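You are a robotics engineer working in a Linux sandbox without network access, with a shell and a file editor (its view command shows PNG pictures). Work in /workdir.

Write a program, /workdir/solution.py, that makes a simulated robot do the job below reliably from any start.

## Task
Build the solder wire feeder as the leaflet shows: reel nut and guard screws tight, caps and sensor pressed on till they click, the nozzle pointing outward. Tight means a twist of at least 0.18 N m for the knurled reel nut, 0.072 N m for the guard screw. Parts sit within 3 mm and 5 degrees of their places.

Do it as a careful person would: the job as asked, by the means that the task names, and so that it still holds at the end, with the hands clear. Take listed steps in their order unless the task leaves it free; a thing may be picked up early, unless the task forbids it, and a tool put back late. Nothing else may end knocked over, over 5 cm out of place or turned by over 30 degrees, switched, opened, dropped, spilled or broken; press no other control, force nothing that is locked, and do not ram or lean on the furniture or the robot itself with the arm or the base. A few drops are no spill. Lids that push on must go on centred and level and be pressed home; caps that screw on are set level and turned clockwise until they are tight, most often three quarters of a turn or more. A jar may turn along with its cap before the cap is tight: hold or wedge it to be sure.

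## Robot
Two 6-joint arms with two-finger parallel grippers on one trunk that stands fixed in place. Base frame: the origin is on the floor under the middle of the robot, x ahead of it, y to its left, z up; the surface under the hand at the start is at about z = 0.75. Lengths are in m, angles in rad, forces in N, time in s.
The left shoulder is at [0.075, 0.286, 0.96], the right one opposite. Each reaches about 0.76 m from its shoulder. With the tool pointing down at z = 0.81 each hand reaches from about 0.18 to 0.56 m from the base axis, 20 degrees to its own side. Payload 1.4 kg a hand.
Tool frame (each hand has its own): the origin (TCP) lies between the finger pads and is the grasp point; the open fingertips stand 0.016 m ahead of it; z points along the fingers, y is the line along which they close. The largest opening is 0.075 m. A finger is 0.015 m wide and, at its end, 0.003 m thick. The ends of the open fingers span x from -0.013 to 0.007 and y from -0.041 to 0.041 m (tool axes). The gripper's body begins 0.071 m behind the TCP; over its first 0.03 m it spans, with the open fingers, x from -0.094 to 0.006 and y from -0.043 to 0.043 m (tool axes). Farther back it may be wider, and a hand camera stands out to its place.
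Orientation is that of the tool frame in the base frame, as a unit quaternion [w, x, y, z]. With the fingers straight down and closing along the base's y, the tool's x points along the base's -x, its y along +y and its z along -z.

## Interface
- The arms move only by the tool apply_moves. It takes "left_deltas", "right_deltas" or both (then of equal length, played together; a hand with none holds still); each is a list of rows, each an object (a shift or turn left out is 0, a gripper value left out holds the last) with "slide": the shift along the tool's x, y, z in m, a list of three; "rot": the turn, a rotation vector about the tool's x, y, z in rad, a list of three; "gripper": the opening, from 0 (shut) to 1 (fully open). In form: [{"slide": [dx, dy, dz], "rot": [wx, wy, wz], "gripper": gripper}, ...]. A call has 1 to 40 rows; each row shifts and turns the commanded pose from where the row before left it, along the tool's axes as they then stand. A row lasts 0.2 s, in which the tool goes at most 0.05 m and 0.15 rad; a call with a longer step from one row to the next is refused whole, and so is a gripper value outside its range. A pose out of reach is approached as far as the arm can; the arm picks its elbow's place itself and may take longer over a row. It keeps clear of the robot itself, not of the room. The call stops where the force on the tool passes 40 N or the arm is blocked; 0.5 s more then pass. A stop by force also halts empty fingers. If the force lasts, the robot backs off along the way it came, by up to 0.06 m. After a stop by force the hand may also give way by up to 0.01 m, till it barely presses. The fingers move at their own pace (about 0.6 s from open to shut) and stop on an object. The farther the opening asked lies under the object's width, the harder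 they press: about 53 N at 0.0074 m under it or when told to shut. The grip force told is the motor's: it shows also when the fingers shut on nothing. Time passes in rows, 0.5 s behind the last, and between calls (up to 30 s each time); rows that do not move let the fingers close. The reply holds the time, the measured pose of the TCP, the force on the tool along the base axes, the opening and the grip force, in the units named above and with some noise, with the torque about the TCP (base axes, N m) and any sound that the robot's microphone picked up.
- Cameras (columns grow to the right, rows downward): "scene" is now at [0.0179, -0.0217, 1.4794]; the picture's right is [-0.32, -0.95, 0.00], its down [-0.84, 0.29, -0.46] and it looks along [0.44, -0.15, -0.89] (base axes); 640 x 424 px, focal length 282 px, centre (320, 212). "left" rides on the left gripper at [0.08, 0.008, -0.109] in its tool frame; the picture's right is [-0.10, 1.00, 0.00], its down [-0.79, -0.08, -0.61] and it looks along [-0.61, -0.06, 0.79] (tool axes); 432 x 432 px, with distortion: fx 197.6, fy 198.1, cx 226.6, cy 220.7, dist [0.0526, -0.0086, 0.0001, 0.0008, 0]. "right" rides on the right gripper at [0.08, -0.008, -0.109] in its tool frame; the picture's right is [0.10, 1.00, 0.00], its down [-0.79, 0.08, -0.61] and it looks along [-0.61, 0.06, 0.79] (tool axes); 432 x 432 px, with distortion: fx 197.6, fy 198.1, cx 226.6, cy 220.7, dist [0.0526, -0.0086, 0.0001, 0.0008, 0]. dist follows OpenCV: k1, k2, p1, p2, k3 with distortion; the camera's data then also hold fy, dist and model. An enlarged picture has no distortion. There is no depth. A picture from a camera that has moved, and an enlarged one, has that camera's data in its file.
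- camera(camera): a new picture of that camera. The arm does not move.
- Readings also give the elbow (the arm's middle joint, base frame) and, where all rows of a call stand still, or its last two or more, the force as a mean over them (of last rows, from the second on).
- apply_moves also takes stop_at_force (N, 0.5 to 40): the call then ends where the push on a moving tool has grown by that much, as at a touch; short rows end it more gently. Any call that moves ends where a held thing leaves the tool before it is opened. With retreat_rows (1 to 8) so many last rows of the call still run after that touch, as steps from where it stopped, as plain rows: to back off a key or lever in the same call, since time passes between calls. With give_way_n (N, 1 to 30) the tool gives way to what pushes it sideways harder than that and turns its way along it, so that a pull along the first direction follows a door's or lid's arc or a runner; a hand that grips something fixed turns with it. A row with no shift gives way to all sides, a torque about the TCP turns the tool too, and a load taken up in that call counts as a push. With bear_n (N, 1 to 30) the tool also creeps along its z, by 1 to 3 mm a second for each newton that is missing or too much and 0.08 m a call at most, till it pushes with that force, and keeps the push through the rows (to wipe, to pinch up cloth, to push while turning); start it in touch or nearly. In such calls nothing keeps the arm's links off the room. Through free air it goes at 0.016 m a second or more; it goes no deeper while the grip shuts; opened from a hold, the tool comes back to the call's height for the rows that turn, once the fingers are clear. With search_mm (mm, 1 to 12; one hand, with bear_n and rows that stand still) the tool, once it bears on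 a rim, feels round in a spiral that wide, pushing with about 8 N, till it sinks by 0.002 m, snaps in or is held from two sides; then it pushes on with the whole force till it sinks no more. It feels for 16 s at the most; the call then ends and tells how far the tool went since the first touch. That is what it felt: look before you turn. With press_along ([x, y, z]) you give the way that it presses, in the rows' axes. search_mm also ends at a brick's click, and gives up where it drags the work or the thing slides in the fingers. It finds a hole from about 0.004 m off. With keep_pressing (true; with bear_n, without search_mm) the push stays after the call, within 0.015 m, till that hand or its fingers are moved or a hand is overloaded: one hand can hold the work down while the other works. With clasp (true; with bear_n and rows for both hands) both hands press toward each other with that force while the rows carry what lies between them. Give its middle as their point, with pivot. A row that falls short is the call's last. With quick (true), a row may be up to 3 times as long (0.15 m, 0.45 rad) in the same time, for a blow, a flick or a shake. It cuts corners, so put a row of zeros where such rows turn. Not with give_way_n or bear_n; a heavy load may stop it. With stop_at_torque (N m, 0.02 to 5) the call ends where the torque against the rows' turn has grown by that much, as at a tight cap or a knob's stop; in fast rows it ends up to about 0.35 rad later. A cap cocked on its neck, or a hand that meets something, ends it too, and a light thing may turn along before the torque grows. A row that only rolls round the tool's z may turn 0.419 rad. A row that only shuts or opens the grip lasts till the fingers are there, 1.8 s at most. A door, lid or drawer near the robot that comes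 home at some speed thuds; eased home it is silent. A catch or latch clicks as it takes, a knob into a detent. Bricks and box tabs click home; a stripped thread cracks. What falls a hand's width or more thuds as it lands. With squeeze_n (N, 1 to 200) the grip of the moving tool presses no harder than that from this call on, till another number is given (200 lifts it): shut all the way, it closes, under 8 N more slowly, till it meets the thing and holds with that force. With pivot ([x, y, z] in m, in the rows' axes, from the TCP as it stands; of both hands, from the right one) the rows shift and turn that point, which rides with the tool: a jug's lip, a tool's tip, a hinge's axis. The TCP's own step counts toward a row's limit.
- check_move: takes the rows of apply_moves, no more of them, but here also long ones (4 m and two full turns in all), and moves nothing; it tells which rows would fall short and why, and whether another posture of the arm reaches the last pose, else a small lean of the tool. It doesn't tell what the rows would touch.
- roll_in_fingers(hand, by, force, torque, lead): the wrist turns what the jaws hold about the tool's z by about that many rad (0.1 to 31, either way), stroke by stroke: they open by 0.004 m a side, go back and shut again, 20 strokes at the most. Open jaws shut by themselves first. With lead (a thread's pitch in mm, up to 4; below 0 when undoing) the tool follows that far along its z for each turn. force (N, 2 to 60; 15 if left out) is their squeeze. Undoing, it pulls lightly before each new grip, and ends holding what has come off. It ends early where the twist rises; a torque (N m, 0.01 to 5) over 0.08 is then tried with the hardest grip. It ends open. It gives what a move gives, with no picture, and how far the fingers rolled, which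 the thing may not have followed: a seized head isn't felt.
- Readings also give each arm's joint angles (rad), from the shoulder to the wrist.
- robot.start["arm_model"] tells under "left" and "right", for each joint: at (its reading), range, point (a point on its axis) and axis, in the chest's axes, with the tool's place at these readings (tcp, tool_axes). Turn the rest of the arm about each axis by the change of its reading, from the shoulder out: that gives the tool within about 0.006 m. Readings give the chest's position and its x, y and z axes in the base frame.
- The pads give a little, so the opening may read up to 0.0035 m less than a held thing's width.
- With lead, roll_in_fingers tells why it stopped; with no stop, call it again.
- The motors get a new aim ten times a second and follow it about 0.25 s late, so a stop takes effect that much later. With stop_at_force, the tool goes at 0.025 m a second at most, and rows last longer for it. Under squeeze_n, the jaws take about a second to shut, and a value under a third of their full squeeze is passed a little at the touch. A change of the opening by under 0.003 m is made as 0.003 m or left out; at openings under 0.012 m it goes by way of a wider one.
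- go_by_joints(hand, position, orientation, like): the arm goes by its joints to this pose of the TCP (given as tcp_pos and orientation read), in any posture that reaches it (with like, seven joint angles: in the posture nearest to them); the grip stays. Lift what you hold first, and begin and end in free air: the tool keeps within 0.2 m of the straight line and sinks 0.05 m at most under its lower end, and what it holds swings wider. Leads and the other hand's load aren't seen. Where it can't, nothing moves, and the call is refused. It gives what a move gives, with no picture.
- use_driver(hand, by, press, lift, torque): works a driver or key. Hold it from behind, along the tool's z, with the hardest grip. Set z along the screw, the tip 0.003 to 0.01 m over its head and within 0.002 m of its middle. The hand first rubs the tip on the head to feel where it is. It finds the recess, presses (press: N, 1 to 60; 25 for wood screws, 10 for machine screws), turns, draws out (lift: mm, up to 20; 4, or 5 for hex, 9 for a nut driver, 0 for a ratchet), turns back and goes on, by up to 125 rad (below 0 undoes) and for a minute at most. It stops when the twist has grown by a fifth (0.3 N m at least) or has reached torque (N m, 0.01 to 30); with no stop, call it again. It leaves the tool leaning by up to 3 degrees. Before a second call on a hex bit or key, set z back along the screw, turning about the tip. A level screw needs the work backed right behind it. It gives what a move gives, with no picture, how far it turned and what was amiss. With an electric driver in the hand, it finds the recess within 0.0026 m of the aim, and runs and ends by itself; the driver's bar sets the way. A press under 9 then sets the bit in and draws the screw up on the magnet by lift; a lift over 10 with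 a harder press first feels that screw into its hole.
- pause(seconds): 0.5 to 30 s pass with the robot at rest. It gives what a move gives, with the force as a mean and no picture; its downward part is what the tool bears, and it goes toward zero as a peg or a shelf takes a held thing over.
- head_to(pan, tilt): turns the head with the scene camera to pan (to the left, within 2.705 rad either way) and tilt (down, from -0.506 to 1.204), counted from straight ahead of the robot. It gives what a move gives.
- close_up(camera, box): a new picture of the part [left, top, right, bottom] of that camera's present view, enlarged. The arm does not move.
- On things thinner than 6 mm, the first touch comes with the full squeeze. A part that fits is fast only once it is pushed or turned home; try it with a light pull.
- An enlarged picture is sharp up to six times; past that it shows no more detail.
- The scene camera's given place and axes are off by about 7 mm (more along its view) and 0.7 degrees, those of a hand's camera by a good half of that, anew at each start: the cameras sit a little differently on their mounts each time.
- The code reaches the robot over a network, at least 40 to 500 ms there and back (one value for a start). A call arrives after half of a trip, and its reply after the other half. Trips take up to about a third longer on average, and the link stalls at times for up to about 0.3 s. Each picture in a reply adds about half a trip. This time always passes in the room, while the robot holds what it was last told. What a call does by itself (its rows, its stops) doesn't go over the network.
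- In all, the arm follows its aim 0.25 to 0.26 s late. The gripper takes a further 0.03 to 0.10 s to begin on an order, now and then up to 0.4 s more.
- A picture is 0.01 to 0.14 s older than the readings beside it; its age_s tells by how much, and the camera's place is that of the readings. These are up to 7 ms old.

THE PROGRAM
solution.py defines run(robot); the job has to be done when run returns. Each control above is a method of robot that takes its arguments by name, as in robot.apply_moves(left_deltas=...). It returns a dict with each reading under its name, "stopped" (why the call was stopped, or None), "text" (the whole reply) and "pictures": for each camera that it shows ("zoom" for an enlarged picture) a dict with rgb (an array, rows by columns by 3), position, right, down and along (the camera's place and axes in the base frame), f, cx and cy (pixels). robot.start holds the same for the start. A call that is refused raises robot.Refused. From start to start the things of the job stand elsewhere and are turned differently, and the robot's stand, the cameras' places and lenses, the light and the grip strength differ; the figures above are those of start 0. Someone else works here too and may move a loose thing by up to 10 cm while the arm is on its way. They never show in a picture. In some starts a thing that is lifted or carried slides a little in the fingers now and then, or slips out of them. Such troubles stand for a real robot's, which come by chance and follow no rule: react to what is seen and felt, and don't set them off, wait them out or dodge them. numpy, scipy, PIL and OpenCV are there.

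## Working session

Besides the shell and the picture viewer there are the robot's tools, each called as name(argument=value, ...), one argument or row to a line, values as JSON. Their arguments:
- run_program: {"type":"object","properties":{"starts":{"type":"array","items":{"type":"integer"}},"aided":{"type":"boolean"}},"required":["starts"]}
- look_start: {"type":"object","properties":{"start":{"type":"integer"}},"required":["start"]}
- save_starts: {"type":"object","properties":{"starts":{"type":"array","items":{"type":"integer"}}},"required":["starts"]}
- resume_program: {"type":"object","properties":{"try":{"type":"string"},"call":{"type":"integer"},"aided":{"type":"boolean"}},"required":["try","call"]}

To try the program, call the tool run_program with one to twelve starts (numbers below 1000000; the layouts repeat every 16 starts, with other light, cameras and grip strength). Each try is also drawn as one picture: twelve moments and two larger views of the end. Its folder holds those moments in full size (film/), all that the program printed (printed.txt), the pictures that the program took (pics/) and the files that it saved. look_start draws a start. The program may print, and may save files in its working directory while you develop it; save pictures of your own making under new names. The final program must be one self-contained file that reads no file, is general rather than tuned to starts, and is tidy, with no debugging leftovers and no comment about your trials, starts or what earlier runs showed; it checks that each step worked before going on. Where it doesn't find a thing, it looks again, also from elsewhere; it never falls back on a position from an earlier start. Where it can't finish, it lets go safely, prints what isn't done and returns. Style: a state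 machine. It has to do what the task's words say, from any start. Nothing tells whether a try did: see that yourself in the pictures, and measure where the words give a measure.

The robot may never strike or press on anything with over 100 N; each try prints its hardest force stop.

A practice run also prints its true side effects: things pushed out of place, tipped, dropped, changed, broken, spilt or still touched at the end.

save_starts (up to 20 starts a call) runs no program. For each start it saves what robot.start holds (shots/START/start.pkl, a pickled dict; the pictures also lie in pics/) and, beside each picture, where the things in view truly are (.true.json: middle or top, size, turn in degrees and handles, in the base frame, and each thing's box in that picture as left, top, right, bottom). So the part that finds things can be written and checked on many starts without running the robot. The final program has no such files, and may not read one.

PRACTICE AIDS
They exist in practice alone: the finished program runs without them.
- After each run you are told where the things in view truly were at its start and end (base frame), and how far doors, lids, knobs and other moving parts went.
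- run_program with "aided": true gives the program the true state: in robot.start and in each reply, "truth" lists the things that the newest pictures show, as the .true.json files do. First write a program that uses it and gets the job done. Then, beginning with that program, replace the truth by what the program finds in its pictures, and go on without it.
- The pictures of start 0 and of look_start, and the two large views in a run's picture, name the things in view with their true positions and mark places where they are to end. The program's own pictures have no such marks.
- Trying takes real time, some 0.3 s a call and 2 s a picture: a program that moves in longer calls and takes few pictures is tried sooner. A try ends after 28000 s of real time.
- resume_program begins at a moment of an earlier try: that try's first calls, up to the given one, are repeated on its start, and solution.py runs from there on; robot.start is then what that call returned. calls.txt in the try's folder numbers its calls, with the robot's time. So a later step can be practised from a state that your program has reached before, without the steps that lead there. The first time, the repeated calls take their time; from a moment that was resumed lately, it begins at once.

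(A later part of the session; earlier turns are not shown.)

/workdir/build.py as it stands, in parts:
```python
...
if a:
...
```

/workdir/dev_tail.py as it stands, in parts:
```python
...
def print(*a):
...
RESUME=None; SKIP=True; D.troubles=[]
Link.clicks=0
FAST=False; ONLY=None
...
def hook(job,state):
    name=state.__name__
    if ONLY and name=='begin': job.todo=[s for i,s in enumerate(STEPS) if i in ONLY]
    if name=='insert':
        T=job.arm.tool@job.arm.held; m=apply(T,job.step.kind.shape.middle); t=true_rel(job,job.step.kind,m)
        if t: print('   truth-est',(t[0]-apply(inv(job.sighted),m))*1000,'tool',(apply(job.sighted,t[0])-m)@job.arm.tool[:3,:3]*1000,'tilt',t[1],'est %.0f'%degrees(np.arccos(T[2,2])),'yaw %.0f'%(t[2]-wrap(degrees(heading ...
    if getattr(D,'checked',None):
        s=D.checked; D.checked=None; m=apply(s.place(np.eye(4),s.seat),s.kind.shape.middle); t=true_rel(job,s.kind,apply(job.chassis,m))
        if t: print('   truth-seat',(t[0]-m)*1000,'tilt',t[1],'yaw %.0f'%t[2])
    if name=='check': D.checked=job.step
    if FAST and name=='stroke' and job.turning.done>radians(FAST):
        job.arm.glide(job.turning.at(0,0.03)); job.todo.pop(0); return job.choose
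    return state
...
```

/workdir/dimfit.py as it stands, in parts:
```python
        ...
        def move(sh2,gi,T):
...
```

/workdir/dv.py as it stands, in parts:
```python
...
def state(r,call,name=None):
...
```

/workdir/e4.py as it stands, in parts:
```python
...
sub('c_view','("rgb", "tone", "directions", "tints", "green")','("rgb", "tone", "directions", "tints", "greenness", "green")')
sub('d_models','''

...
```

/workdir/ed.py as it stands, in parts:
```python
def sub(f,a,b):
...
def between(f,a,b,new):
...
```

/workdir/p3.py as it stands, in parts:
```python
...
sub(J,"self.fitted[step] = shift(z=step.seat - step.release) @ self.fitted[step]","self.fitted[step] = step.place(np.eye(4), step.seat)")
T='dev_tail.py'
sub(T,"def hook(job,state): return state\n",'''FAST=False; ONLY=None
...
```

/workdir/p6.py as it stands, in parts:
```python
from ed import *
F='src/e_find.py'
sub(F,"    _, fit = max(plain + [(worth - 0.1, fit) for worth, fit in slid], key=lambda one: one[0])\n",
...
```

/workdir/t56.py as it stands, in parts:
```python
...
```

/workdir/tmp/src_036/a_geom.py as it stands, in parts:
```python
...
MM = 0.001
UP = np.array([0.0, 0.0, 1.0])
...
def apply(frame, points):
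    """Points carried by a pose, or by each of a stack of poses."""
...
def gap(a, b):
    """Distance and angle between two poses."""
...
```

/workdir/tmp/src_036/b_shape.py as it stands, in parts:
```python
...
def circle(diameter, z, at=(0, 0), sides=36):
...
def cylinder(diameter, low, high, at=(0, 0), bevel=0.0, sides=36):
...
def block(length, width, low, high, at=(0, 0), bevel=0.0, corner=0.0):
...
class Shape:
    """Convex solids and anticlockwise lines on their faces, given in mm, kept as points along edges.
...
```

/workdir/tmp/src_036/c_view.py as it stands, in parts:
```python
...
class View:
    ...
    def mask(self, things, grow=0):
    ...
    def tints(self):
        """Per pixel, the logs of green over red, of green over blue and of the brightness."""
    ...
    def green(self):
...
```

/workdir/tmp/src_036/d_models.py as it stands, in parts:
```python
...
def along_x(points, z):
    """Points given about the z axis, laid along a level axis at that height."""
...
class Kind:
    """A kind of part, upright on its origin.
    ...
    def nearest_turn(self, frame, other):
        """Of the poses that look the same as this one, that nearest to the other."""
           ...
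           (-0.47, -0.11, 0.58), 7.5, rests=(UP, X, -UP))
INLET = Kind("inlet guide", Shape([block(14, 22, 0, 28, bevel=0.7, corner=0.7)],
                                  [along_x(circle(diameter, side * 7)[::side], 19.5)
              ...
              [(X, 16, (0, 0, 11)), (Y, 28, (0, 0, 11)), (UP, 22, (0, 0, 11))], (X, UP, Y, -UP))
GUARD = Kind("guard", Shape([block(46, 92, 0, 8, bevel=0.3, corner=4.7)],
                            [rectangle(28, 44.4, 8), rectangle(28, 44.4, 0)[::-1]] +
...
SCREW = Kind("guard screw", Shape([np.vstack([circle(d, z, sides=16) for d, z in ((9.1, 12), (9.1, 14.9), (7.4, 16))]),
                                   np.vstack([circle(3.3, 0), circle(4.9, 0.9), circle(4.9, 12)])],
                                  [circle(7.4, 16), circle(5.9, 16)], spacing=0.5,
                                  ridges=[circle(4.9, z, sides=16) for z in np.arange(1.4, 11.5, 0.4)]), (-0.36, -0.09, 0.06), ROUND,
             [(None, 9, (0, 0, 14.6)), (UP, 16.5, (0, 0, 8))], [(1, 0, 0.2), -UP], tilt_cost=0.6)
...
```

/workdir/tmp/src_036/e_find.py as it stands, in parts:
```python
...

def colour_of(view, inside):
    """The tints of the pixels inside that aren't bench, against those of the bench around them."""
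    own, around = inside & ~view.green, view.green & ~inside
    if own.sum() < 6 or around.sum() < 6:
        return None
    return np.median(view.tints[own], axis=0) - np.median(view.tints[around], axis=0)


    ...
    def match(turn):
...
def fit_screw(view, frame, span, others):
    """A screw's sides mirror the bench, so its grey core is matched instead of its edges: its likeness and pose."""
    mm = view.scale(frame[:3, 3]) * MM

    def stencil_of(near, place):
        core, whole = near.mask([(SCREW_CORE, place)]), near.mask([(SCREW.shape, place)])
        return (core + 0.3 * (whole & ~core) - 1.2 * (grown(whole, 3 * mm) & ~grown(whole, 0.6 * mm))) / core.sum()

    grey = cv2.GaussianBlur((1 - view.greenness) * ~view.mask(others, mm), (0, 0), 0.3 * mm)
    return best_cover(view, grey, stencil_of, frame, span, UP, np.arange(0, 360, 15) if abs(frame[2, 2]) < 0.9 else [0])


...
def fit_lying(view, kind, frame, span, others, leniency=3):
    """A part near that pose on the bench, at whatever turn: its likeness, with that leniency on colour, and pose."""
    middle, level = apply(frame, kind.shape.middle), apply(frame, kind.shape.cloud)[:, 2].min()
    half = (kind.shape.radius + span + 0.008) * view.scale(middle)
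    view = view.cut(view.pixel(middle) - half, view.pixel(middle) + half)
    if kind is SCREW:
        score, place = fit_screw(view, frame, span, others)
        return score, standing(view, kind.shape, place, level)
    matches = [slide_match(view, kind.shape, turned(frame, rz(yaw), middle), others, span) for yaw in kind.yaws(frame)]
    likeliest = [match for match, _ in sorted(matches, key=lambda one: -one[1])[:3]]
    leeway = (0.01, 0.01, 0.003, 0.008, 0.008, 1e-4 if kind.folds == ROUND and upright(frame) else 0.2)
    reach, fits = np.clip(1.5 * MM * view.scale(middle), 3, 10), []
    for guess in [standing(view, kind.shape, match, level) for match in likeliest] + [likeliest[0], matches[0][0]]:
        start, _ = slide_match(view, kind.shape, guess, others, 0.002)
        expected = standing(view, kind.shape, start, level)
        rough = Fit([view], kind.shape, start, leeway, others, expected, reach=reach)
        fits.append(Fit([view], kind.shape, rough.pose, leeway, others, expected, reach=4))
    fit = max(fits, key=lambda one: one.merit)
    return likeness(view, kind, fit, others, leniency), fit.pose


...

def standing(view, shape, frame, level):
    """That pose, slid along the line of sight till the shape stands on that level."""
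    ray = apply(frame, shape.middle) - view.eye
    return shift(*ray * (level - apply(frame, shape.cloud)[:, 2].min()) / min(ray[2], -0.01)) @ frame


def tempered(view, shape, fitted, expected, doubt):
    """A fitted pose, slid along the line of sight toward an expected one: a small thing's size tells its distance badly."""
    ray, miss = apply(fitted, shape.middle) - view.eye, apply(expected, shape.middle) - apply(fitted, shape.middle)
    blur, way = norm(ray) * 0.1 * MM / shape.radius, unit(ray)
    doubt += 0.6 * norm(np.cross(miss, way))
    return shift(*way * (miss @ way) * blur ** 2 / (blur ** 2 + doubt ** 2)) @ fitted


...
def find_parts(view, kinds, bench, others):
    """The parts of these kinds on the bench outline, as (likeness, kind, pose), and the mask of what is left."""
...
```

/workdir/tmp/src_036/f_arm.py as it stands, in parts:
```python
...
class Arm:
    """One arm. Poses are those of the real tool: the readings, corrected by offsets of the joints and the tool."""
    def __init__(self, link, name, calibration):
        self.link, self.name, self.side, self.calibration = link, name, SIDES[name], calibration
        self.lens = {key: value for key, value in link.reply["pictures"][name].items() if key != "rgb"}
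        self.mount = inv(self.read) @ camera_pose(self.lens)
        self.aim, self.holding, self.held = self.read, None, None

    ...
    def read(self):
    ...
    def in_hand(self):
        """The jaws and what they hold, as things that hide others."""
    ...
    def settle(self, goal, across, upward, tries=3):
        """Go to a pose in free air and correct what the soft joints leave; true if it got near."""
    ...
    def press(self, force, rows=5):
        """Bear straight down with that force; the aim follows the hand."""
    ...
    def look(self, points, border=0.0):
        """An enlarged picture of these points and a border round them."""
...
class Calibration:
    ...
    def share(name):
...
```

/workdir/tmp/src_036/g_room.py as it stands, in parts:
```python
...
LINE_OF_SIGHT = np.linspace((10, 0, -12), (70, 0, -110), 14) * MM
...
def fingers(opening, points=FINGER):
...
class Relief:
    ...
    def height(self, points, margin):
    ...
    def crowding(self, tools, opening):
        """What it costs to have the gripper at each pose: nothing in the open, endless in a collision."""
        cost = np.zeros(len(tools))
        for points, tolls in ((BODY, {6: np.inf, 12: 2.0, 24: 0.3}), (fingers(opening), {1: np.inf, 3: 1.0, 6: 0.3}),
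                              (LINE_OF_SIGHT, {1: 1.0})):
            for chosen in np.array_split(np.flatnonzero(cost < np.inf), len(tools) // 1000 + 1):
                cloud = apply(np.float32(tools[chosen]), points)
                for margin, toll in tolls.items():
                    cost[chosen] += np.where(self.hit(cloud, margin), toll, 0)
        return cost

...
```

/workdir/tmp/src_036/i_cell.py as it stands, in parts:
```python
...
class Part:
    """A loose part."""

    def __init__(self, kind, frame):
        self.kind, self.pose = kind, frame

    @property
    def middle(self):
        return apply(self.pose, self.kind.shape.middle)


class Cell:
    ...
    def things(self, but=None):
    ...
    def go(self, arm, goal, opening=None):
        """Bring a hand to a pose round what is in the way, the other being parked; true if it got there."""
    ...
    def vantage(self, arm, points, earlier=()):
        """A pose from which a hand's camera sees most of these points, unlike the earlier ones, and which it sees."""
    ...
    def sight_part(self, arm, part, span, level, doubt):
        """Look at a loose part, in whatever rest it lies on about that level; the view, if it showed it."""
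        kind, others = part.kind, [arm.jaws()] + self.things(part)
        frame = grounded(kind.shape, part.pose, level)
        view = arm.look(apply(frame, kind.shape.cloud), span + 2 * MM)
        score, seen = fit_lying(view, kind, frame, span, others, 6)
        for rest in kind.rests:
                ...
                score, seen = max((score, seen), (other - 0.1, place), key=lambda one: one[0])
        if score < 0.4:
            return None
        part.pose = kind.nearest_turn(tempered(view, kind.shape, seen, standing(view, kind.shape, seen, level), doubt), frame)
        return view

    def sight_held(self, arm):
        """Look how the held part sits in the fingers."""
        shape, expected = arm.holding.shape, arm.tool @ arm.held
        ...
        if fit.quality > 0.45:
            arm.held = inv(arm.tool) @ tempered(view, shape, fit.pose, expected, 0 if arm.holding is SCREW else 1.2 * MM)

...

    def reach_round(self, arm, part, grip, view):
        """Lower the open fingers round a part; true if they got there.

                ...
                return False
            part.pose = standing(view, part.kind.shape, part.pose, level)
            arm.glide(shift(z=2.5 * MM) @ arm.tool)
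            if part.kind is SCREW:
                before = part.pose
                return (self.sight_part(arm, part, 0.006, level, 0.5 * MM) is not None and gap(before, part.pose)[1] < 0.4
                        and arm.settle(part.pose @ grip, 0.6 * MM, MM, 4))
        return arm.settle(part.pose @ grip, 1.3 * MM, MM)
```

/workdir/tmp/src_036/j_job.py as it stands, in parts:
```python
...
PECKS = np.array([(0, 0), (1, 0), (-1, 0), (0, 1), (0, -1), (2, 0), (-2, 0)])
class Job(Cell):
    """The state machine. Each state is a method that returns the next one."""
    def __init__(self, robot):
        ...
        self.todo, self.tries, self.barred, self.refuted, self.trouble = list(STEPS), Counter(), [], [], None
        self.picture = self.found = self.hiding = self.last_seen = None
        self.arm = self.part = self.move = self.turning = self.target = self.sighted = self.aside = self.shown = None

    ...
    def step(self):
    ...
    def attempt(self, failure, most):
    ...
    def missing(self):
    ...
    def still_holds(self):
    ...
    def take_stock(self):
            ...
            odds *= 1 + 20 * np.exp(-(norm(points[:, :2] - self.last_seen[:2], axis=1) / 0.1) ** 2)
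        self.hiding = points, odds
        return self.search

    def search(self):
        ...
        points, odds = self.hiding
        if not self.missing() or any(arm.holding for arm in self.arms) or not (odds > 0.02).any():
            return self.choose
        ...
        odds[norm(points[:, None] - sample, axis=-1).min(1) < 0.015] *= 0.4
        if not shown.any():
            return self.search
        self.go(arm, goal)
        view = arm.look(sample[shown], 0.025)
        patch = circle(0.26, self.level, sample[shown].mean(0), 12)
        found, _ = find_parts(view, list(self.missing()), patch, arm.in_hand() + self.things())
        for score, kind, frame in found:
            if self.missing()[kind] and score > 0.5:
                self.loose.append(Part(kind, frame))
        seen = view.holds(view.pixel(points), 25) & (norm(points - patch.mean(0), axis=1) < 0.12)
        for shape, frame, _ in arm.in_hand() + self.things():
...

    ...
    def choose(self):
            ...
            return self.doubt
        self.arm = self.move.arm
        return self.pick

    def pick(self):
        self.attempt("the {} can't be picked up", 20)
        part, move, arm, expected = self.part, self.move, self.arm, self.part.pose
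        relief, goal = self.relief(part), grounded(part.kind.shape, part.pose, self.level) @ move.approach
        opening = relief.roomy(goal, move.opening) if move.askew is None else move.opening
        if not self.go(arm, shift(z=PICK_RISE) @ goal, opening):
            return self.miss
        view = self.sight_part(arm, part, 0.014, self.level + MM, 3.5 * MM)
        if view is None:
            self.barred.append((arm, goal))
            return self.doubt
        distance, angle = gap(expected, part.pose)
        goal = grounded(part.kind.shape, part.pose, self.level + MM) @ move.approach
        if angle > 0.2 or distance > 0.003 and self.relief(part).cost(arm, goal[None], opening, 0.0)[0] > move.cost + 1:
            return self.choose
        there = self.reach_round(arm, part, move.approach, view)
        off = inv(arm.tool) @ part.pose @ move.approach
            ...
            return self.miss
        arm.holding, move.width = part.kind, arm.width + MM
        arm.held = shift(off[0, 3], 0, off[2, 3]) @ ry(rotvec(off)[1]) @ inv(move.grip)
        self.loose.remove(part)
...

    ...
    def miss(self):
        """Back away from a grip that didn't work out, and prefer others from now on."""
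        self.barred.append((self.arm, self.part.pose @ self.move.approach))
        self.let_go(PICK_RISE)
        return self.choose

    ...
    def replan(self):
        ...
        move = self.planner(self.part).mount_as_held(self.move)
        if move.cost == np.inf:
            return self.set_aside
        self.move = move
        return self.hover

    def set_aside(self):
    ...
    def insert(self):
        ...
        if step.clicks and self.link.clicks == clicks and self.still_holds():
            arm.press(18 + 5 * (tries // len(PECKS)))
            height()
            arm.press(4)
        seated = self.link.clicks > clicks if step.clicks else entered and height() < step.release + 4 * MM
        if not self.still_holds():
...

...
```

View /workdir/tmp/k_sensor.png

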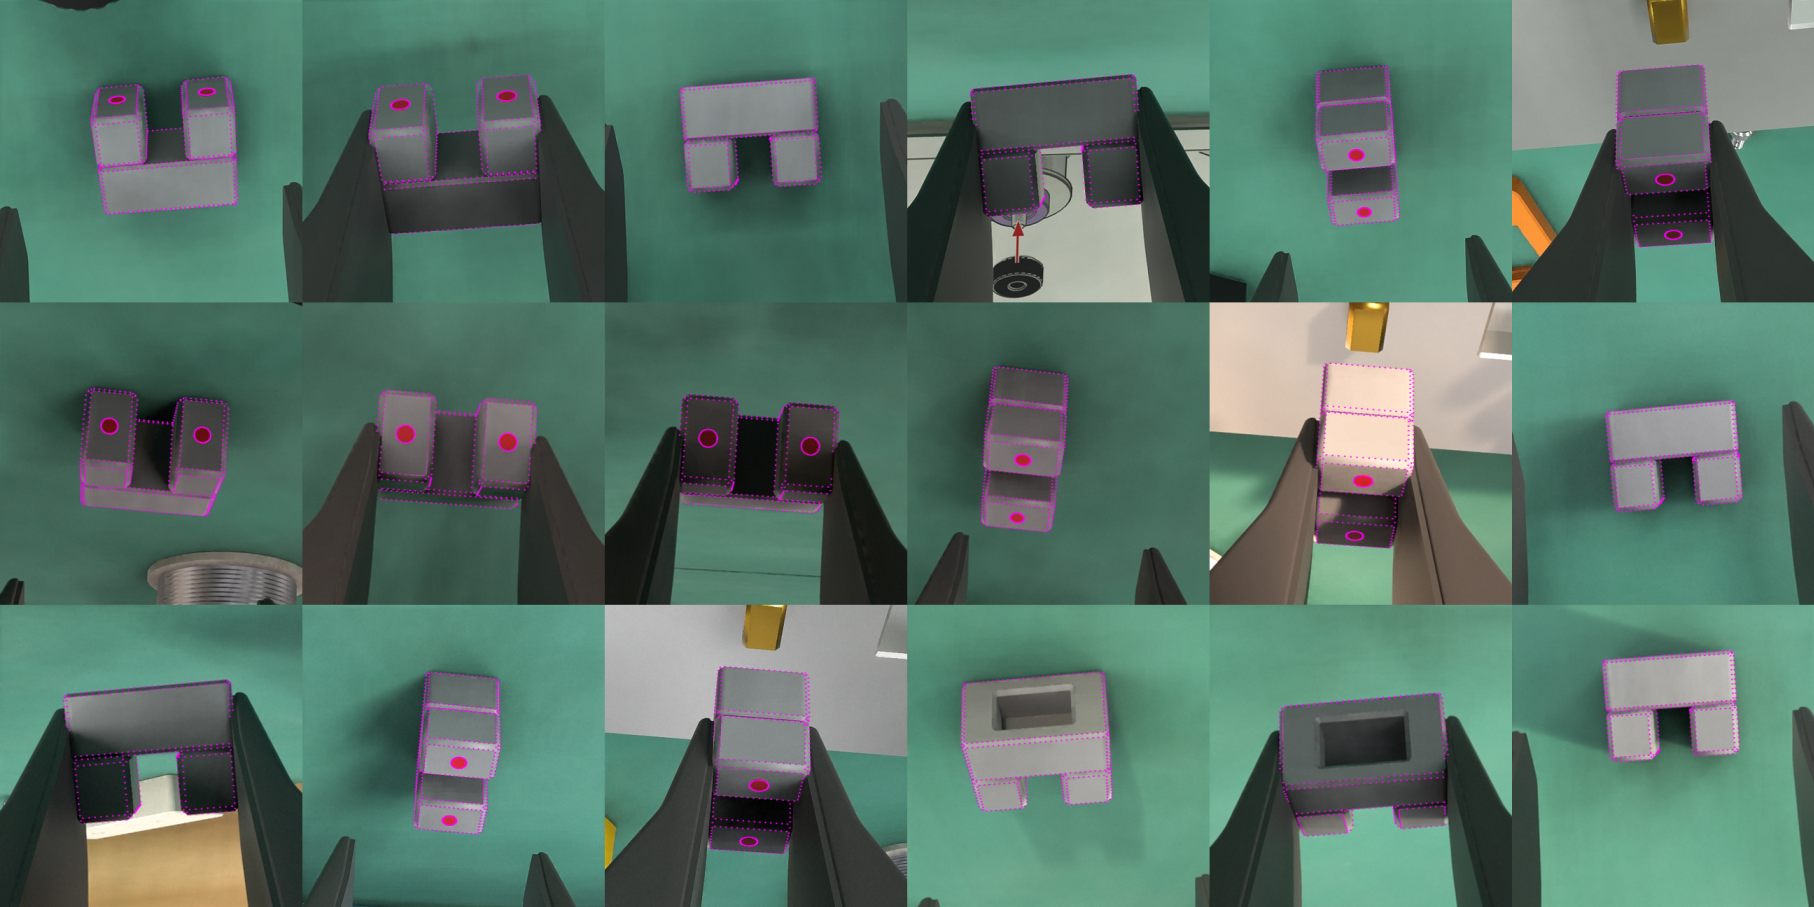

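```bash
cd /workdir && export OMP_NUM_THREADS=1 && cat > tmp/e1.py <<'E'
from ed import *
between('d_models','INLET = Kind(','GUARD = Kind(','''INLET = Kind("inlet guide", Shape([block(14, 22, 0, 28, bevel=1, corner=1)],
                                  [along_x(circle(diameter, side * 7)[::side], 18)
                                   for diameter, side in product((7, 2.2), (1, -1))], boxes=1), (-0.68, 1.25, 0), 2,
             [(X, 14, (0, 0, 19)), (Y, 22, (0, 0, 19)), (UP, 28, (0, 0, 14))], (UP, X, Y, -UP))
NOZZLE = Kind("nozzle", Shape([block(14, 22, 0, 28, bevel=1, corner=1),
                               along_x(np.vstack([circle(5.1, 10, sides=16), circle(2.4, 30, sides=16)]), 18)],
                              hidden=[along_x(cylinder(9, 7, 10, sides=6), 18)], boxes=1), (-0.44, -0.12, -0.62), 1,
              [(Y, 22, (0, 0, 19)), (UP, 28, (0, 0, 14)), (X, 14, (0, 0, 28.5)), (X, 14, (0, 0, 6))],
              (UP, (-0.6, 0, 0.8), X, Y, -Y, (-0.35, 0, -0.94), -UP))
SENSOR = Kind("sensor", Shape([block(16, 28, 0, 11, bevel=0.7, corner=0.7)] +
                              [block(16, 10, 11, 22, (0, y), 1, 1) for y in (9, -9)],
                              [circle(3.2, 22.2, (0, y)) for y in (9, -9)], boxes=3), (-0.46, -0.14, 0.23), 2,
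              [(X, 16, (0, 0, 11)), (Y, 28, (0, 0, 11)), (UP, 22, (0, 0, 11))], (X, UP, Y, -UP))
''')

# standing / tempered take the eye
s=open('src/e_find.py').read()
s=s.replace('standing(view, kind.shape','standing(view.eye, kind.shape')
s=s.replace('def standing(view, shape','def standing(eye, shape').replace('def tempered(view, shape','def tempered(eye, shape')
s=s.replace('ray = apply(frame, shape.middle) - view.eye','ray = apply(frame, shape.middle) - eye').replace('apply(fitted, shape.middle) - view.eye','apply(fitted, shape.middle) - eye')
open('src/e_find.py','w').write(s)
sub('e_find','''    grey = cv2.GaussianBlur((1 - view.greenness) * ~view.mask(others, mm), (0, 0), 0.3 * mm)
''','''    wood = view.tints[..., 1] > 0.2 + (np.median(view.tints[view.green][:, 1]) if view.green.any() else 0.1)
    grey = cv2.GaussianBlur((1 - view.greenness) * ~wood * ~view.mask(others, mm), (0, 0), 0.3 * mm)
''')
sub('g_room','(LINE_OF_SIGHT, {1: 1.0})','(LINE_OF_SIGHT, {1: 2.0})')

sub('i_cell','''    """A loose part."""

    def __init__(self, kind, frame):
        self.kind, self.pose = kind, frame
''','''    """A loose part; eye is where it was last seen from, inspector the arm that went out of its way to see it."""

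    eye = inspector = None

    def __init__(self, kind, frame):
        self.kind, self.pose = kind, frame
''')
sub('i_cell','in whatever rest it lies on about that level; the view, if it showed it."""','in whatever rest it lies on about that level; true if that showed it.\n\n        A view that goes against an inspection isn\'t believed."""')
sub('i_cell','''        if score < 0.4:
            return None
        part.pose = kind.nearest_turn(tempered(view, kind.shape, seen, standing(view, kind.shape, seen, level), doubt), frame)
        return view
''','''        seen = kind.nearest_turn(tempered(view.eye, kind.shape, seen, standing(view.eye, kind.shape, seen, level), doubt), frame)
        if score < 0.4 or part.inspector is arm and np.greater(gap(seen, frame), (0.005, 0.3)).any():
            return False
        part.pose, part.eye = seen, view.eye
        return True
''')
sub('i_cell','''        """Look how the held part sits in the fingers."""''','''        """Look how the held part sits in the fingers; only a first look tells anything of its distance."""''')
sub('i_cell','''tempered(view, shape, fit.pose, expected, 0 if arm.holding is SCREW else 1.2 * MM)''','''tempered(view.eye, shape, fit.pose, expected, arm.doubt)
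            arm.doubt = 0.0''')
sub('f_arm','self.aim, self.holding, self.held = self.read, None, None','self.aim, self.holding, self.held, self.doubt = self.read, None, None, 0.0')
sub('i_cell','def reach_round(self, arm, part, grip, view):','def reach_round(self, arm, part, grip):')
sub('i_cell','part.pose = standing(view, part.kind.shape, part.pose, level)','part.pose = standing(part.eye, part.kind.shape, part.pose, level)')
sub('i_cell','''                before = part.pose
                return (self.sight_part(arm, part, 0.006, level, 0.5 * MM) is not None and gap(before, part.pose)[1] < 0.4
                        and arm.settle(part.pose @ grip, 0.6 * MM, MM, 4))
''','''                before, seen = part.pose, self.sight_part(arm, part, 0.006, level, 0.5 * MM)
                return ((seen or part.inspector is arm) and gap(before, part.pose)[1] < 0.4
                        and arm.settle(part.pose @ grip, 0.6 * MM, MM, 4))
''')

sub('j_job','''        self.hiding = points, odds
''','''        self.hiding, self.looks = (points, odds), 0
''')
sub('j_job','self.picture = self.found = self.hiding = self.last_seen = None','self.picture = self.found = self.hiding = self.looks = self.last_seen = None')
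sub('j_job','''any(arm.holding for arm in self.arms) or not (odds > 0.02).any():''','''any(arm.holding for arm in self.arms) or not (odds > 0.02).any() or self.looks > 10:''')
sub('j_job','''        if not shown.any():
            return self.search
        self.go(arm, goal)
        view = arm.look(sample[shown], 0.025)
        patch = circle(0.26, self.level, sample[shown].mean(0), 12)
        found, _ = find_parts(view, list(self.missing()), patch, arm.in_hand() + self.things())
''','''        self.looks += 1 if shown.any() else 0.3
        if not shown.any():
            return self.search
        self.go(arm, goal)
        view, middle = arm.look(sample[shown], 0.025), sample[shown].mean(0)
        patch = overlap(circle(0.26, self.level, middle, 12), self.bench)
        found, _ = find_parts(view, list(self.missing()), patch, arm.in_hand() + self.things())
''')
sub('j_job','(norm(points - patch.mean(0), axis=1) < 0.12)','(norm(points - middle, axis=1) < 0.12)')
sub('e_find','''def colour_of(''','''def overlap(one, other):
    """The outline of what two convex outlines on one level share."""
    _, corners = cv2.intersectConvexConvex(np.float32(one[:, :2]), np.float32(other[:, :2]))
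    return one if corners is None else np.c_[corners[:, 0], np.full(len(corners), one[0, 2])]


def colour_of(''')
sub('j_job','''        self.arm = self.move.arm
        return self.pick
''','''        self.arm = self.move.arm
        cramped = self.part.kind is SCREW and self.move.askew is not None
        return self.inspect if cramped and self.part.inspector is not self.arm else self.pick

    def inspect(self):
        """Look at a part from where the view is free, as it isn't from where the hand is to take it."""
        self.attempt("the {} can't be picked up", 24)
        arm, part, shape = self.arm, self.part, self.part.kind.shape
        top = np.r_[part.middle[:2], apply(part.pose, shape.cloud)[:, 2].max() + 3 * MM]
        goal, _ = self.vantage(arm, np.vstack([circle(2 * shape.radius, self.level + 3 * MM, top, 12), [top] * 6]))
        part.inspector = None
        if goal is None or not self.go(arm, goal) or not self.sight_part(arm, part, 0.02, self.level + MM, 3.5 * MM):
            return self.doubt
        part.inspector = arm
        return self.choose
''')
sub('j_job','''        self.attempt("the {} can't be picked up", 20)''','''        self.attempt("the {} can't be picked up", 24)''')
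sub('j_job','''        view = self.sight_part(arm, part, 0.014, self.level + MM, 3.5 * MM)
        if view is None:
            self.barred.append((arm, goal))
            return self.doubt
''','''        if not self.sight_part(arm, part, 0.014, self.level + MM, 3.5 * MM) and part.inspector is not arm:
            return self.inspect
''')
sub('j_job','self.reach_round(arm, part, move.approach, view)','self.reach_round(arm, part, move.approach)')
sub('j_job','''        arm.holding, move.width = part.kind, arm.width + MM
''','''        arm.holding, arm.doubt, move.width = part.kind, 1.2 * MM * (part.kind is not SCREW), arm.width + MM
''')
sub('j_job','''        self.barred.append((self.arm, self.part.pose @ self.move.approach))
''','''        self.barred.append((self.arm, self.part.pose @ self.move.approach))
        self.part.inspector = None
''')
sub('j_job','''        if move.cost == np.inf:
            return self.set_aside
        self.move = move
        return self.hover''','''        if move.cost == np.inf:
            self.barred.append((self.arm, self.move.goal @ self.move.grip))
            return self.set_aside
        self.move = move
        return self.hover''')
sub('j_job','''            arm.press(18 + 5 * (tries // len(PECKS)))
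            height()
            arm.press(4)
''','''            for force in (18, 24, 30):
                arm.press(force)
                if height() > step.release + 4 * MM or self.link.clicks > clicks or not self.still_holds():
                    break
            arm.press(4)
''')
sub('dev_tail.py','Link.clicks=0','Link.clicks=0; Arm.doubt=0.0; Job.looks=0; LIMIT=3600')
sub('dev_tail.py','''    name=state.__name__
    if ONLY''','''    name=state.__name__
    if job.link.reply['time_s']>LIMIT: print('TIME LIMIT'); return None
    if ONLY''')
E
PYTHONPATH=. python tmp/e1.py && python t57.py | awk '{print}' | grep -v "^Counter" | cut -c1-90 | awk 'NR%2==1' && python t56.py | tail -40
```

```text
72 249 sensor 0.93 [ 0.   0.  -0.4] [-0.4  1.  -0. ] 0
72 280 sensor 0.93 [-2.  -0.   1.7] [-0.4 -0.5  0.2] 20
72 301 sensor 0.94 [-0.2 -0.   0.4] [ 0.  -0.1 -0.1] 20
72 340 nozzle 0.94 [-1.   0.1 -0.9] [-0.5  0.4  0.2] 28
72 357 nozzle 0.95 [-1.5  0.2  0.4] [-0.9  0.1  0.7] 28
72 374 nozzle 0.95 [-0.6 -0.  -0. ] [-0.1  0.2 -0.5] 28
72 392 nozzle 0.94 [-0.9  0.4  0.4] [-1.6  0.1  0.2] 28
72 409 nozzle 0.95 [-1.5  0.2  0.2] [-1.1  0.2 -0.1] 28
72 425 nozzle 0.85 [-1.9  0.5  1.2] [-0.8  0.2  0.5] 28
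72 442 nozzle 0.95 [ 0.6  0.2 -2.1] [-0.6  0.5  0.9] 28
72 452 nozzle 0.92 [ 0.5 -0.1 -1.8] [-0.   3.2  1.5] 24
70 142 sensor 0.93 [-0.9  0.1  1.3] [ 0.1 -0.3 -0. ] 43
70 171 sensor 0.92 [-0.2  0.   0.4] [ 0.1 -0.  -0.1] 20
70 197 inlet  0.93 [ 1.6  0.1 -2.8] [-0.1  8.7 -0.2] 31
70 225 nozzle 0.95 [ 0.7 -0.  -1.8] [0.1 0.3 0.1] 44
71 152 sensor 0.92 [-0.9  0.   0.7] [0.3 0.1 0.1] 20
71 172 sensor 0.94 [-0.2  0.   0.3] [-0. -0. -0.] 20
71 198 inlet  0.95 [ 0.9  0.1 -1.9] [ 0.   8.3 -0.2] 36
71 232 nozzle 0.97 [ 0.4 -0.  -0.8] [0.4 0.5 0.2] 10
80 1134 sensor 0.87 [ 1.4  0.  -1.1] [-0.3  0.6  0.1] 46
80 1174 inlet  0.92 [ 0.5 -0.  -1.6] [-0.1  0.3  0. ] 10
67 155 sensor 0.96 [-0.3 -0.   2.2] [ 0.2 -1.2  0. ] -30
67 191 inlet  0.95 [ 0.7  0.  -1.1] [-0.4 -0.2  0.4] 43
67 226 nozzle 0.90 [-0.2  0.  -3.3] [-0.1  0.3 -0.1] 20
68 153 sensor 0.92 [ 0.8 -0.  -0.4] [-0.1  0.2  0.2] 0
68 182 inlet  0.92 [ 1.  -0.2 -1.5] [-0.3 -0.7 -0. ] -9
68 198 inlet  0.92 [ 1.2 -0.2 -1.8] [-0.4 -0.7 -0.1] -9
68 223 nozzle 0.89 [ 2.1  0.  -1.8] [0.2 0.4 0.2] 20
69 154 sensor 0.95 [-0.6 -0.   1.2] [ 0.1 -1.5 -0.5] -30
69 176 sensor 0.89 [-0.1  0.   0.2] [-0.1 -0.1 -0. ] 0
69 214 nozzle 0.91 [ 0.2  0.  -2.4] [-0.3  0.4 -0. ] 20
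64 293 sensor 0.90 [-0.8  0.  -1.1] [-0.2  0.4 -0. ] 46
64 329 inlet  0.93 [ 0.5 -0.  -1.3] [-0.1  0.1  0.1] 10
023_start58 sensor t0 | h0.8 F0 lat0.6 SNAP | h0.1 F18 lat2.0
023_start60 cap t10 | h2.8 F9 lat0.6 SNAP | h2.7 F17 lat0.7
023_start60 cap t0 | h3.8 F8 lat1.3 SNAP | h3.7 F19 lat1.7
023_start60 sensor t0 | h0.5 F3 lat0.1 SNAP | h0.5 F18 lat1.2
033_start64 cap t0 | h2.1 F1 lat0.7 SNAP | h0.5 F18 lat1.6
033_start64 cap t0 | h0.8 F0 lat0.8 SNAP | h0.3 F18 lat0.5
033_start64 sensor t0 | h1.7 F5 lat0.7 SNAP | h1.8 F17 lat1.2
033_start67 cap t10 | h-0.0 F2 lat0.6 SNAP | h-1.5 F17 lat0.8
033_start67 cap t10 | h1.7 F4 lat1.8 SNAP | h1.3 F17 lat2.2
033_start67 sensor t0 | h1.6 F3 lat0.5 SNAP | h1.0 F17 lat1.8
033_start68 cap t10 | h0.8 F1 lat1.1 SNAP | h-0.2 F18 lat0.5
033_start68 cap t10 | h2.0 F6 lat0.7 SNAP | h1.5 F17 lat0.9
033_start68 sensor t0 | h6.1 F7 lat1.1 SNAP | h0.5 F10 lat1.2
033_start69 cap t0 | h2.2 F4 lat0.8 SNAP | h0.6 F16 lat1.0
033_start69 cap t0 | h0.8 F2 lat0.4 SNAP | h-1.6 F18 lat0.6
033_start69 sensor t0 | h1.1 F1 lat0.4 | h1.4 F19 lat1.6
033_start69 sensor t0 | h1.8 F3 lat0.8 SNAP | h1.5 F20 lat1.1
036_start70 cap t20 | h0.6 F3 lat1.0 SNAP | h-0.1 F19 lat0.2
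036_start70 cap t10 | h1.1 F1 lat0.7 SNAP | h-0.1 F17 lat1.2
036_start70 sensor t20 | h1.6 F2 lat0.0 SNAP | h-0.3 F16 lat0.8
036_start71 cap t10 | h2.3 F1 lat1.0 SNAP | h-0.3 F18 lat0.5
036_start71 cap t20 | h0.8 F1 lat0.4 SNAP | h0.3 F19 lat0.4
036_start71 sensor t20 | h6.4 F10 lat0.3 | h5.4 F17 lat0.8
036_start71 sensor t20 | h5.9 F9 lat0.3 | h5.4 F19 lat1.1
036_start71 sensor t20 | h1.4 F4 lat0.6 SNAP | h-0.2 F18 lat0.3
036_start72 cap t35 | h1.6 F1 lat1.5 SNAP | h0.0 F16 lat2.1
036_start72 cap t40 | h1.2 F3 lat0.1 | h0.1 F16 lat2.1
036_start72 cap t40 | h3.1 F2 lat0.3 | h-1.8 F16 lat0.6
036_start72 cap t40 | h4.4 F4 lat0.5 | h-1.7 F17 lat4.7
036_start72 cap t40 | h2.3 F1 lat0.3 | h-2.6 F17 lat2.1
036_start72 cap t40 | h0.1 F0 lat2.9 | h-2.8 F18 lat3.2
036_start72 cap t40 | h1.5 F1 lat0.9 | h-2.3 F17 lat1.6
036_start72 cap t40 | h4.1 F4 lat1.9 | h-2.5 F12 lat5.8
036_start72 cap t20 | h2.4 F2 lat0.2 SNAP | h-0.9 F22 lat0.3
036_start72 sensor t20 | h1.9 F5 lat1.0 | h1.7 F18 lat1.4
036_start72 sensor t20 | h5.8 F8 lat0.6 | h5.8 F18 lat1.3
036_start72 sensor t20 | h1.2 F2 lat0.3 SNAP | h-0.5 F17 lat0.3
036_start80 cap t10 | h0.8 F5 lat0.5 SNAP | h0.8 F19 lat0.9
036_start80 cap t0 | h0.7 F1 lat0.1 SNAP | h0.8 F19 lat0.5
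036_start80 sensor t0 | h1.6 F4 lat0.5 SNAP | h1.8 F18 lat0.7
```

```bash
cd /workdir && python lg.py 036_start71 | cut -c1-200; python - <<'E'
import re,collections
for r in ('036_start71','033_start69'):
    L=[re.match(r'\[(\d+) (\d+)s\] ([A-Z_]{4,})\b',l) for l in open(f'/workdir/runs/{r}/log.txt')]; L=[m for m in L if m]
    T=collections.Counter(); N=collections.Counter(); C=collections.Counter()
    for a,b in zip(L,L[1:]): T[a[3]]+=int(b[2])-int(a[2]); N[a[3]]+=1; C[a[3]]+=int(b[1])-int(a[1])
    print(r,[(k,N[k],C[k],v) for k,v in T.most_common()],sum(T.values()))
E
head -5 runs/036_start71/calls.txt; sed -n 60,90p runs/036_start71/calls.txt | cut -c1-150
```

```text
 SURVEY@6 NOCHASSIS@18 S
32 64s pinch roller 3.0 r40>40 e[0.4 0 0.1] I
53 136s drive roller 0.2 r10>10 e[0.3 -0.7 0.7] I
76 179s roller cap 0.3 r10>10 e[1 -0.2 -1.5] I snap18
100 222s roller cap 0.5 r20>20 e[0.4 -0.6 0] I snap18
124 268s sensor 4.9 l-30>47 stage [400 -170]
143 320s sensor 0.5 r20>20 e[-0.4 0.3 0.6] I e[-0.5 -0.7 0.2] I e[-0.9 -0.1 0] I snap18
183 400s inlet guide 4.4 l40>40
186 416s inlet guide 5.4 l44>44 REPLAN@196 e[1.3 0.7 -1.8] I seat0.70/-0.9
207 462s nozzle 7.8 r44>0 SNATCH 14 SET_ASIDE@217
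224 514s nozzle 0.2 r10>10 e[0.3 0.3 0.1] I
240 545s guard 0.6 r20>20 e[0.1 -0.2 -0.2] I
264 599s guard screw 2.2 r40>-39 P[2.7 -0.3 2.9] REPLAN@280 e[-0.3 0 0.3] I d0.7 P[1.6 -0.1 0.8] REPLAN@295 e[0.1 -0.3 0.7] I d1.6 d4.2 TRUE [0.3 -0.5 5] tilt 0 yaw -4
314 712s guard screw 2.2 r40>-39 lying0.42@316 P[-0.2 0.1 -1.1] REPLAN@333 e[-1.8 -0.8 0.8] I d3.2 TRUE [-0.3 -0.3 5] tilt 0 yaw 5
349 796s FASTEN right 200 10 (3 strokes 319)
371 874s FASTEN right 200 0 (1 strokes 200)
382 912s brake disc 2.2 r35>35 e[0 -0.8 -1.4] I
405 958s reel 2.6 r40>40 e[1.3 -0.4 -1.9] I
427 1008s collar 2.9 l44>44 REPLAN@440 e[-0.2 0.4 0.8] I e[-0.5 -0.6 0.5] I REPLAN@457 e[0.4 0.4 0] I
467 1109s reel nut 4.8 l44>44 stage [420 110]
485 1150s reel nut 1.6 r28>28 e[1.1 -0.4 -0.2] I pull13.9 TRUE [1 -0.2 6.5] tilt 0 yaw 5
513 1214s FASTEN right 140 28 (2 strokes 278) The feeder is built.
036_start71 [('PICK', 18, 176, 483), ('INSERT', 19, 78, 259), ('FASTEN', 3, 46, 170), ('HOVER', 23, 75, 116), ('RELEASE', 14, 42, 81), ('CALIBRATE', 1, 16, 60), ('STAGE', 3, 21, 48), ('SHOW', 19, 9, 20), ('WITHDRAW', 5, 5, 18), ('STEER', 3, 10, 9), ('FINISH', 1, 1, 5), ('BEGIN', 1, 6, 4), ('SURVEY', 1, 10, 0), ('TAKE_STOCK', 1, 0, 0), ('SEARCH', 1, 0, 0), ('CHECK', 14, 32, 0), ('REPLAN', 6, 0, 0), ('SET_ASIDE', 1, 0, 0)] 1273
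033_start69 [('PICK', 16, 155, 369), ('INSERT', 19, 85, 239), ('FASTEN', 3, 34, 126), ('HOVER', 19, 64, 104), ('RELEASE', 14, 42, 70), ('CALIBRATE', 1, 14, 43), ('SHOW', 19, 18, 43), ('WITHDRAW', 5, 5, 31), ('STAGE', 2, 14, 25), ('BEGIN', 1, 6, 5), ('FINISH', 1, 1, 5), ('SURVEY', 1, 10, 0), ('TAKE_STOCK', 1, 0, 0), ('SEARCH', 1, 0, 0), ('CHECK', 14, 32, 0), ('STEER', 6, 12, 0), ('REPLAN', 1, 0, 0)] 1060
1 2.8 s apply_moves
2 4.5 s head_to
3 4.9 s close_up
4 5.5 s close_up
5 6.3 s close_up
60 152.2 s apply_moves
61 153.9 s apply_moves
62 155.6 s apply_moves
63 157.0 s apply_moves
64 158.9 s apply_moves
65 162.4 s apply_moves
66 162.9 s close_up
67 163.9 s close_up
68 167.0 s apply_moves
69 168.7 s apply_moves
70 171.1 s apply_moves
71 173.2 s apply_moves
72 175.0 s apply_moves
73 176.4 s apply_moves
74 178.6 s apply_moves
75 179.0 s close_up
76 180.7 s close_up
77 184.7 s apply_moves
78 185.2 s close_up
79 187.5 s apply_moves
80 189.2 s apply_moves
81 191.7 s apply_moves
82 193.4 s apply_moves
83 195.2 s apply_moves
84 196.9 s apply_moves
85 198.7 s apply_moves
86 200.0 s apply_moves
87 202.0 s apply_moves
88 204.8 s apply_moves
89 205.2 s close_up
90 206.2 s close_up
```

```bash
cd /workdir && echo "LIMIT=230" > lim.py && python - <<'E'
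import pickle
S=pickle.load(open('/workdir/runs/036_start80/states.pkl','rb')); print(sorted(S)[:12])
E
python build.py dev lim.py 036_start80 29 pick
```

```text
[(0, 'begin'), (6, 'survey'), (29, 'choose'), (29, 'pick'), (29, 'search'), (32, 'doubt'), (32, 'survey'), (43, 'choose'), (43, 'pick'), (43, 'search'), (45, 'doubt'), (45, 'survey')]
resume (29, 'pick')
2489 lines
```

resume_program(
  try="runs/036_start80",
  call=29,
  aided=true,
)

```text
start 80: the program ran to its end; ended at 233 s after 85 calls; force stops 0; side effects: sf cap1 is still touched; picture: runs/037_start80/film.png
truly, at the start (base frame, m): feeder chassis middle [0.345, -0.157, 0.806], turned 57.0 degrees; brake disc middle [0.265, 0.023, 0.754], turned 34.0 degrees; solder wire reel middle [0.506, -0.242, 0.768], turned 106.0 degrees; reel collar middle [0.51, -0.09, 0.755], turned -80.0 degrees; drive roller middle [0.202, -0.263, 0.756], turned 149.0 degrees; pinch roller middle [0.199, -0.191, 0.756], turned 81.0 degrees; inlet guide middle [0.296, 0.139, 0.764], turned -72.0 degrees; outlet nozzle middle [0.316, 0.088, 0.764], turned 99.0 degrees; roller guard middle [0.359, -0.509, 0.754], turned -161.0 degrees; knurled reel nut middle [0.421, 0.032, 0.757], turned 78.0 degrees; roller cap middle [0.277, -0.313, 0.755], turned 87.0 degrees; roller cap middle [0.362, -0.398, 0.755], turned 100.0 degrees; wire sensor middle [0.507, 0.018, 0.758], turned 120.0 degrees; guard screw middle [0.338, -0.341, 0.753], turned 145.0 degrees; electric cross screwdriver middle [0.514, -0.37, 0.909], turned -90.0 degrees; way bar (green end pushed in: it drives in; red: o middle [0.509, -0.37, 0.858], slid to 0.005 (shut -0.005, open 0.005)
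truly, at the end (base frame, m): feeder chassis middle [0.345, -0.157, 0.806], turned 57.0 degrees; brake disc middle [0.265, 0.023, 0.754], turned 34.0 degrees; solder wire reel middle [0.506, -0.242, 0.768], turned 106.0 degrees; reel collar middle [0.51, -0.09, 0.755], turned -80.0 degrees; drive roller middle [0.36, -0.112, 0.806], turned -2.0 degrees; pinch roller middle [0.38, -0.125, 0.806], turned 19.0 degrees; inlet guide middle [0.296, 0.139, 0.764], turned -72.0 degrees; outlet nozzle middle [0.316, 0.088, 0.764], turned 99.0 degrees; knurled reel nut middle [0.421, 0.032, 0.757], turned 78.0 degrees; roller cap middle [0.36, -0.111, 0.843], turned 129.0 degrees; roller cap middle [0.38, -0.125, 0.817], turned -96.0 degrees; wire sensor middle [0.507, 0.018, 0.758], turned 120.0 degrees; guard screw middle [0.338, -0.341, 0.753], turned 145.0 degrees; way bar (green end pushed in: it drives in; red: o middle [0.509, -0.37, 0.858], slid to 0.005 (shut -0.005, open 0.005); electric cross screwdriver shaft middle [0.515, -0.37, 0.805], turned to -0.0 degrees (shut 0.0, open 360.0); electric cross screwdriver middle [0.514, -0.37, 0.909], turned -90.0 degrees
truly, parts that move: way bar (green end pushed in: it drives in; red: o slides from -5 (shut) to 5 (open) mm: 5 at the start, 5 to 5 on the way, 5 at the end; electric cross screwdriver shaft turns from 0 (shut) to 360 (open) degrees: -0 at the start, -0 to -0 on the way, -0 at the end
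[] left 14 calls 114 sim 232s real 310s
```

```bash
cd /workdir && python lg.py 037_start80 0 200 | cut -c1-150 | head -50
```

```text
29 PICK pinch roller [200 -193.4 748.6] cost 3.7 right tilt 0>0 mount
32 lying pinch roller 0.01 [15.4 6.3 -0.1] [0 0 -0]
32 lying pinch roller 0.04 [12.4 8.9 -0.3] [0 0 -89.8]
32 INSPECT 
34 lying pinch roller 0.77 [-3.3 -0.5 -0.4] [0.1 -0.3 0]
34 PICK pinch roller [196.8 -193.8 749.7] cost 3.9 right tilt -10>-10 mount
36 lying pinch roller 0.74 [0.2 -0.8 0.2] [-0.3 0.6 0]
39 touch 6.3mm 5.1mm [-1.2 1.4 6.5]
44 SHOW 
44 HOVER 
46 held pinch roller 0.98 w22.4 [-1.7 0 3.8] [0 -1 -0]
47 chassis right 0.85 1930 [-1.4 0.3 0] [0 0.4 -0.1]
47 truth-est [0.4 -0.9 -2.5] tool [-1.3 0.4 2.3] tilt 1 est 1 yaw 6
47 INSERT 
50 at [-0.4 0.5 12.7] [-0.1 0.2 0.4] [-0.4 -0.2 1.8]
51 at [-0.9 1.3 1.3] [0.2 0.3 0.4] [0 -1.1 7.2]
51 RELEASE 
54 CHECK 
55 chassis right 0.88 2083 [-1.4 1.1 0.6] [0.1 0.2 0]
56 seated 0.97 [-0.2 0 0.2] [0.7 -0.8 0.6]
56 truth-seat [-0.1 0.4 0] tilt 0 yaw 7
56 PICK drive roller [203.1 -265.6 748.2] cost 1.4 right tilt -30>-30 mount
58 lying drive roller 0.69 [-3 -1.8 -4.5] [0 0 -6.7]
58 PICK drive roller [200.1 -267.4 747.1] cost 2.1 right tilt -20>-20 mount
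60 lying drive roller 0.81 [-0.1 0.5 -0.6] [-0.1 0.4 -0.2]
63 touch 2.0mm 1.7mm [0 -0.3 0]
67 SHOW 
67 HOVER 
70 held drive roller 0.93 w22.1 [-0.3 0 1.7] [0 0.1 0.4]
71 chassis right 0.96 2245 [-1.7 1.6 0.2] [-0.1 -0.5 0]
71 truth-est [-0.3 0.7 -1.1] tool [-1.1 0.1 0.8] tilt 1 est 1 yaw 0
71 INSERT 
74 at [0 -0.4 12.1] [0.1 0.3 0.1] [-0.5 1 0.4]
75 at [0.4 -1.8 0.1] [-0.5 -0.1 -0.1] [-5 0 9.2]
75 RELEASE 
78 CHECK 
79 chassis right 0.97 2323 [0.2 -0.2 0.5] [-0.2 0 -0.2]
80 seated 0.81 [0.1 0 -0.5] [-0.6 0.4 0]
80 truth-seat [-0.1 -0.4 0] tilt 0 yaw 1
80 PICK roller cap [364.9 -400.2 748.8] cost 0.2 right tilt 10>10 mount
82 lying roller cap 0.82 [-1.4 -2 -1.6] [-0.2 0.1 0]
85 touch 0.3mm 0.7mm [-1.1 0 4.6]
89 SHOW 
89 HOVER 
91 held roller cap 0.93 w11.9 [-1.3 0.1 1] [-0.1 0.4 0]
92 chassis right 0.88 2237 [0.7 -0.8 0.3] [0.4 0.3 0.1]
92 truth-est [-0.4 -1.2 1] tool [1 -0.3 -1.2] tilt 1 est 1 yaw -3
92 INSERT 
95 at [0.1 -0.2 -0.2] [-0.1 0 -0.2] [-1.2 -0.3 0.4]
96 apply_moves {'bear_n': 18} -> heard: snap
```

```bash
cd /workdir && python build.py dev
```

```text
2487 lines
```

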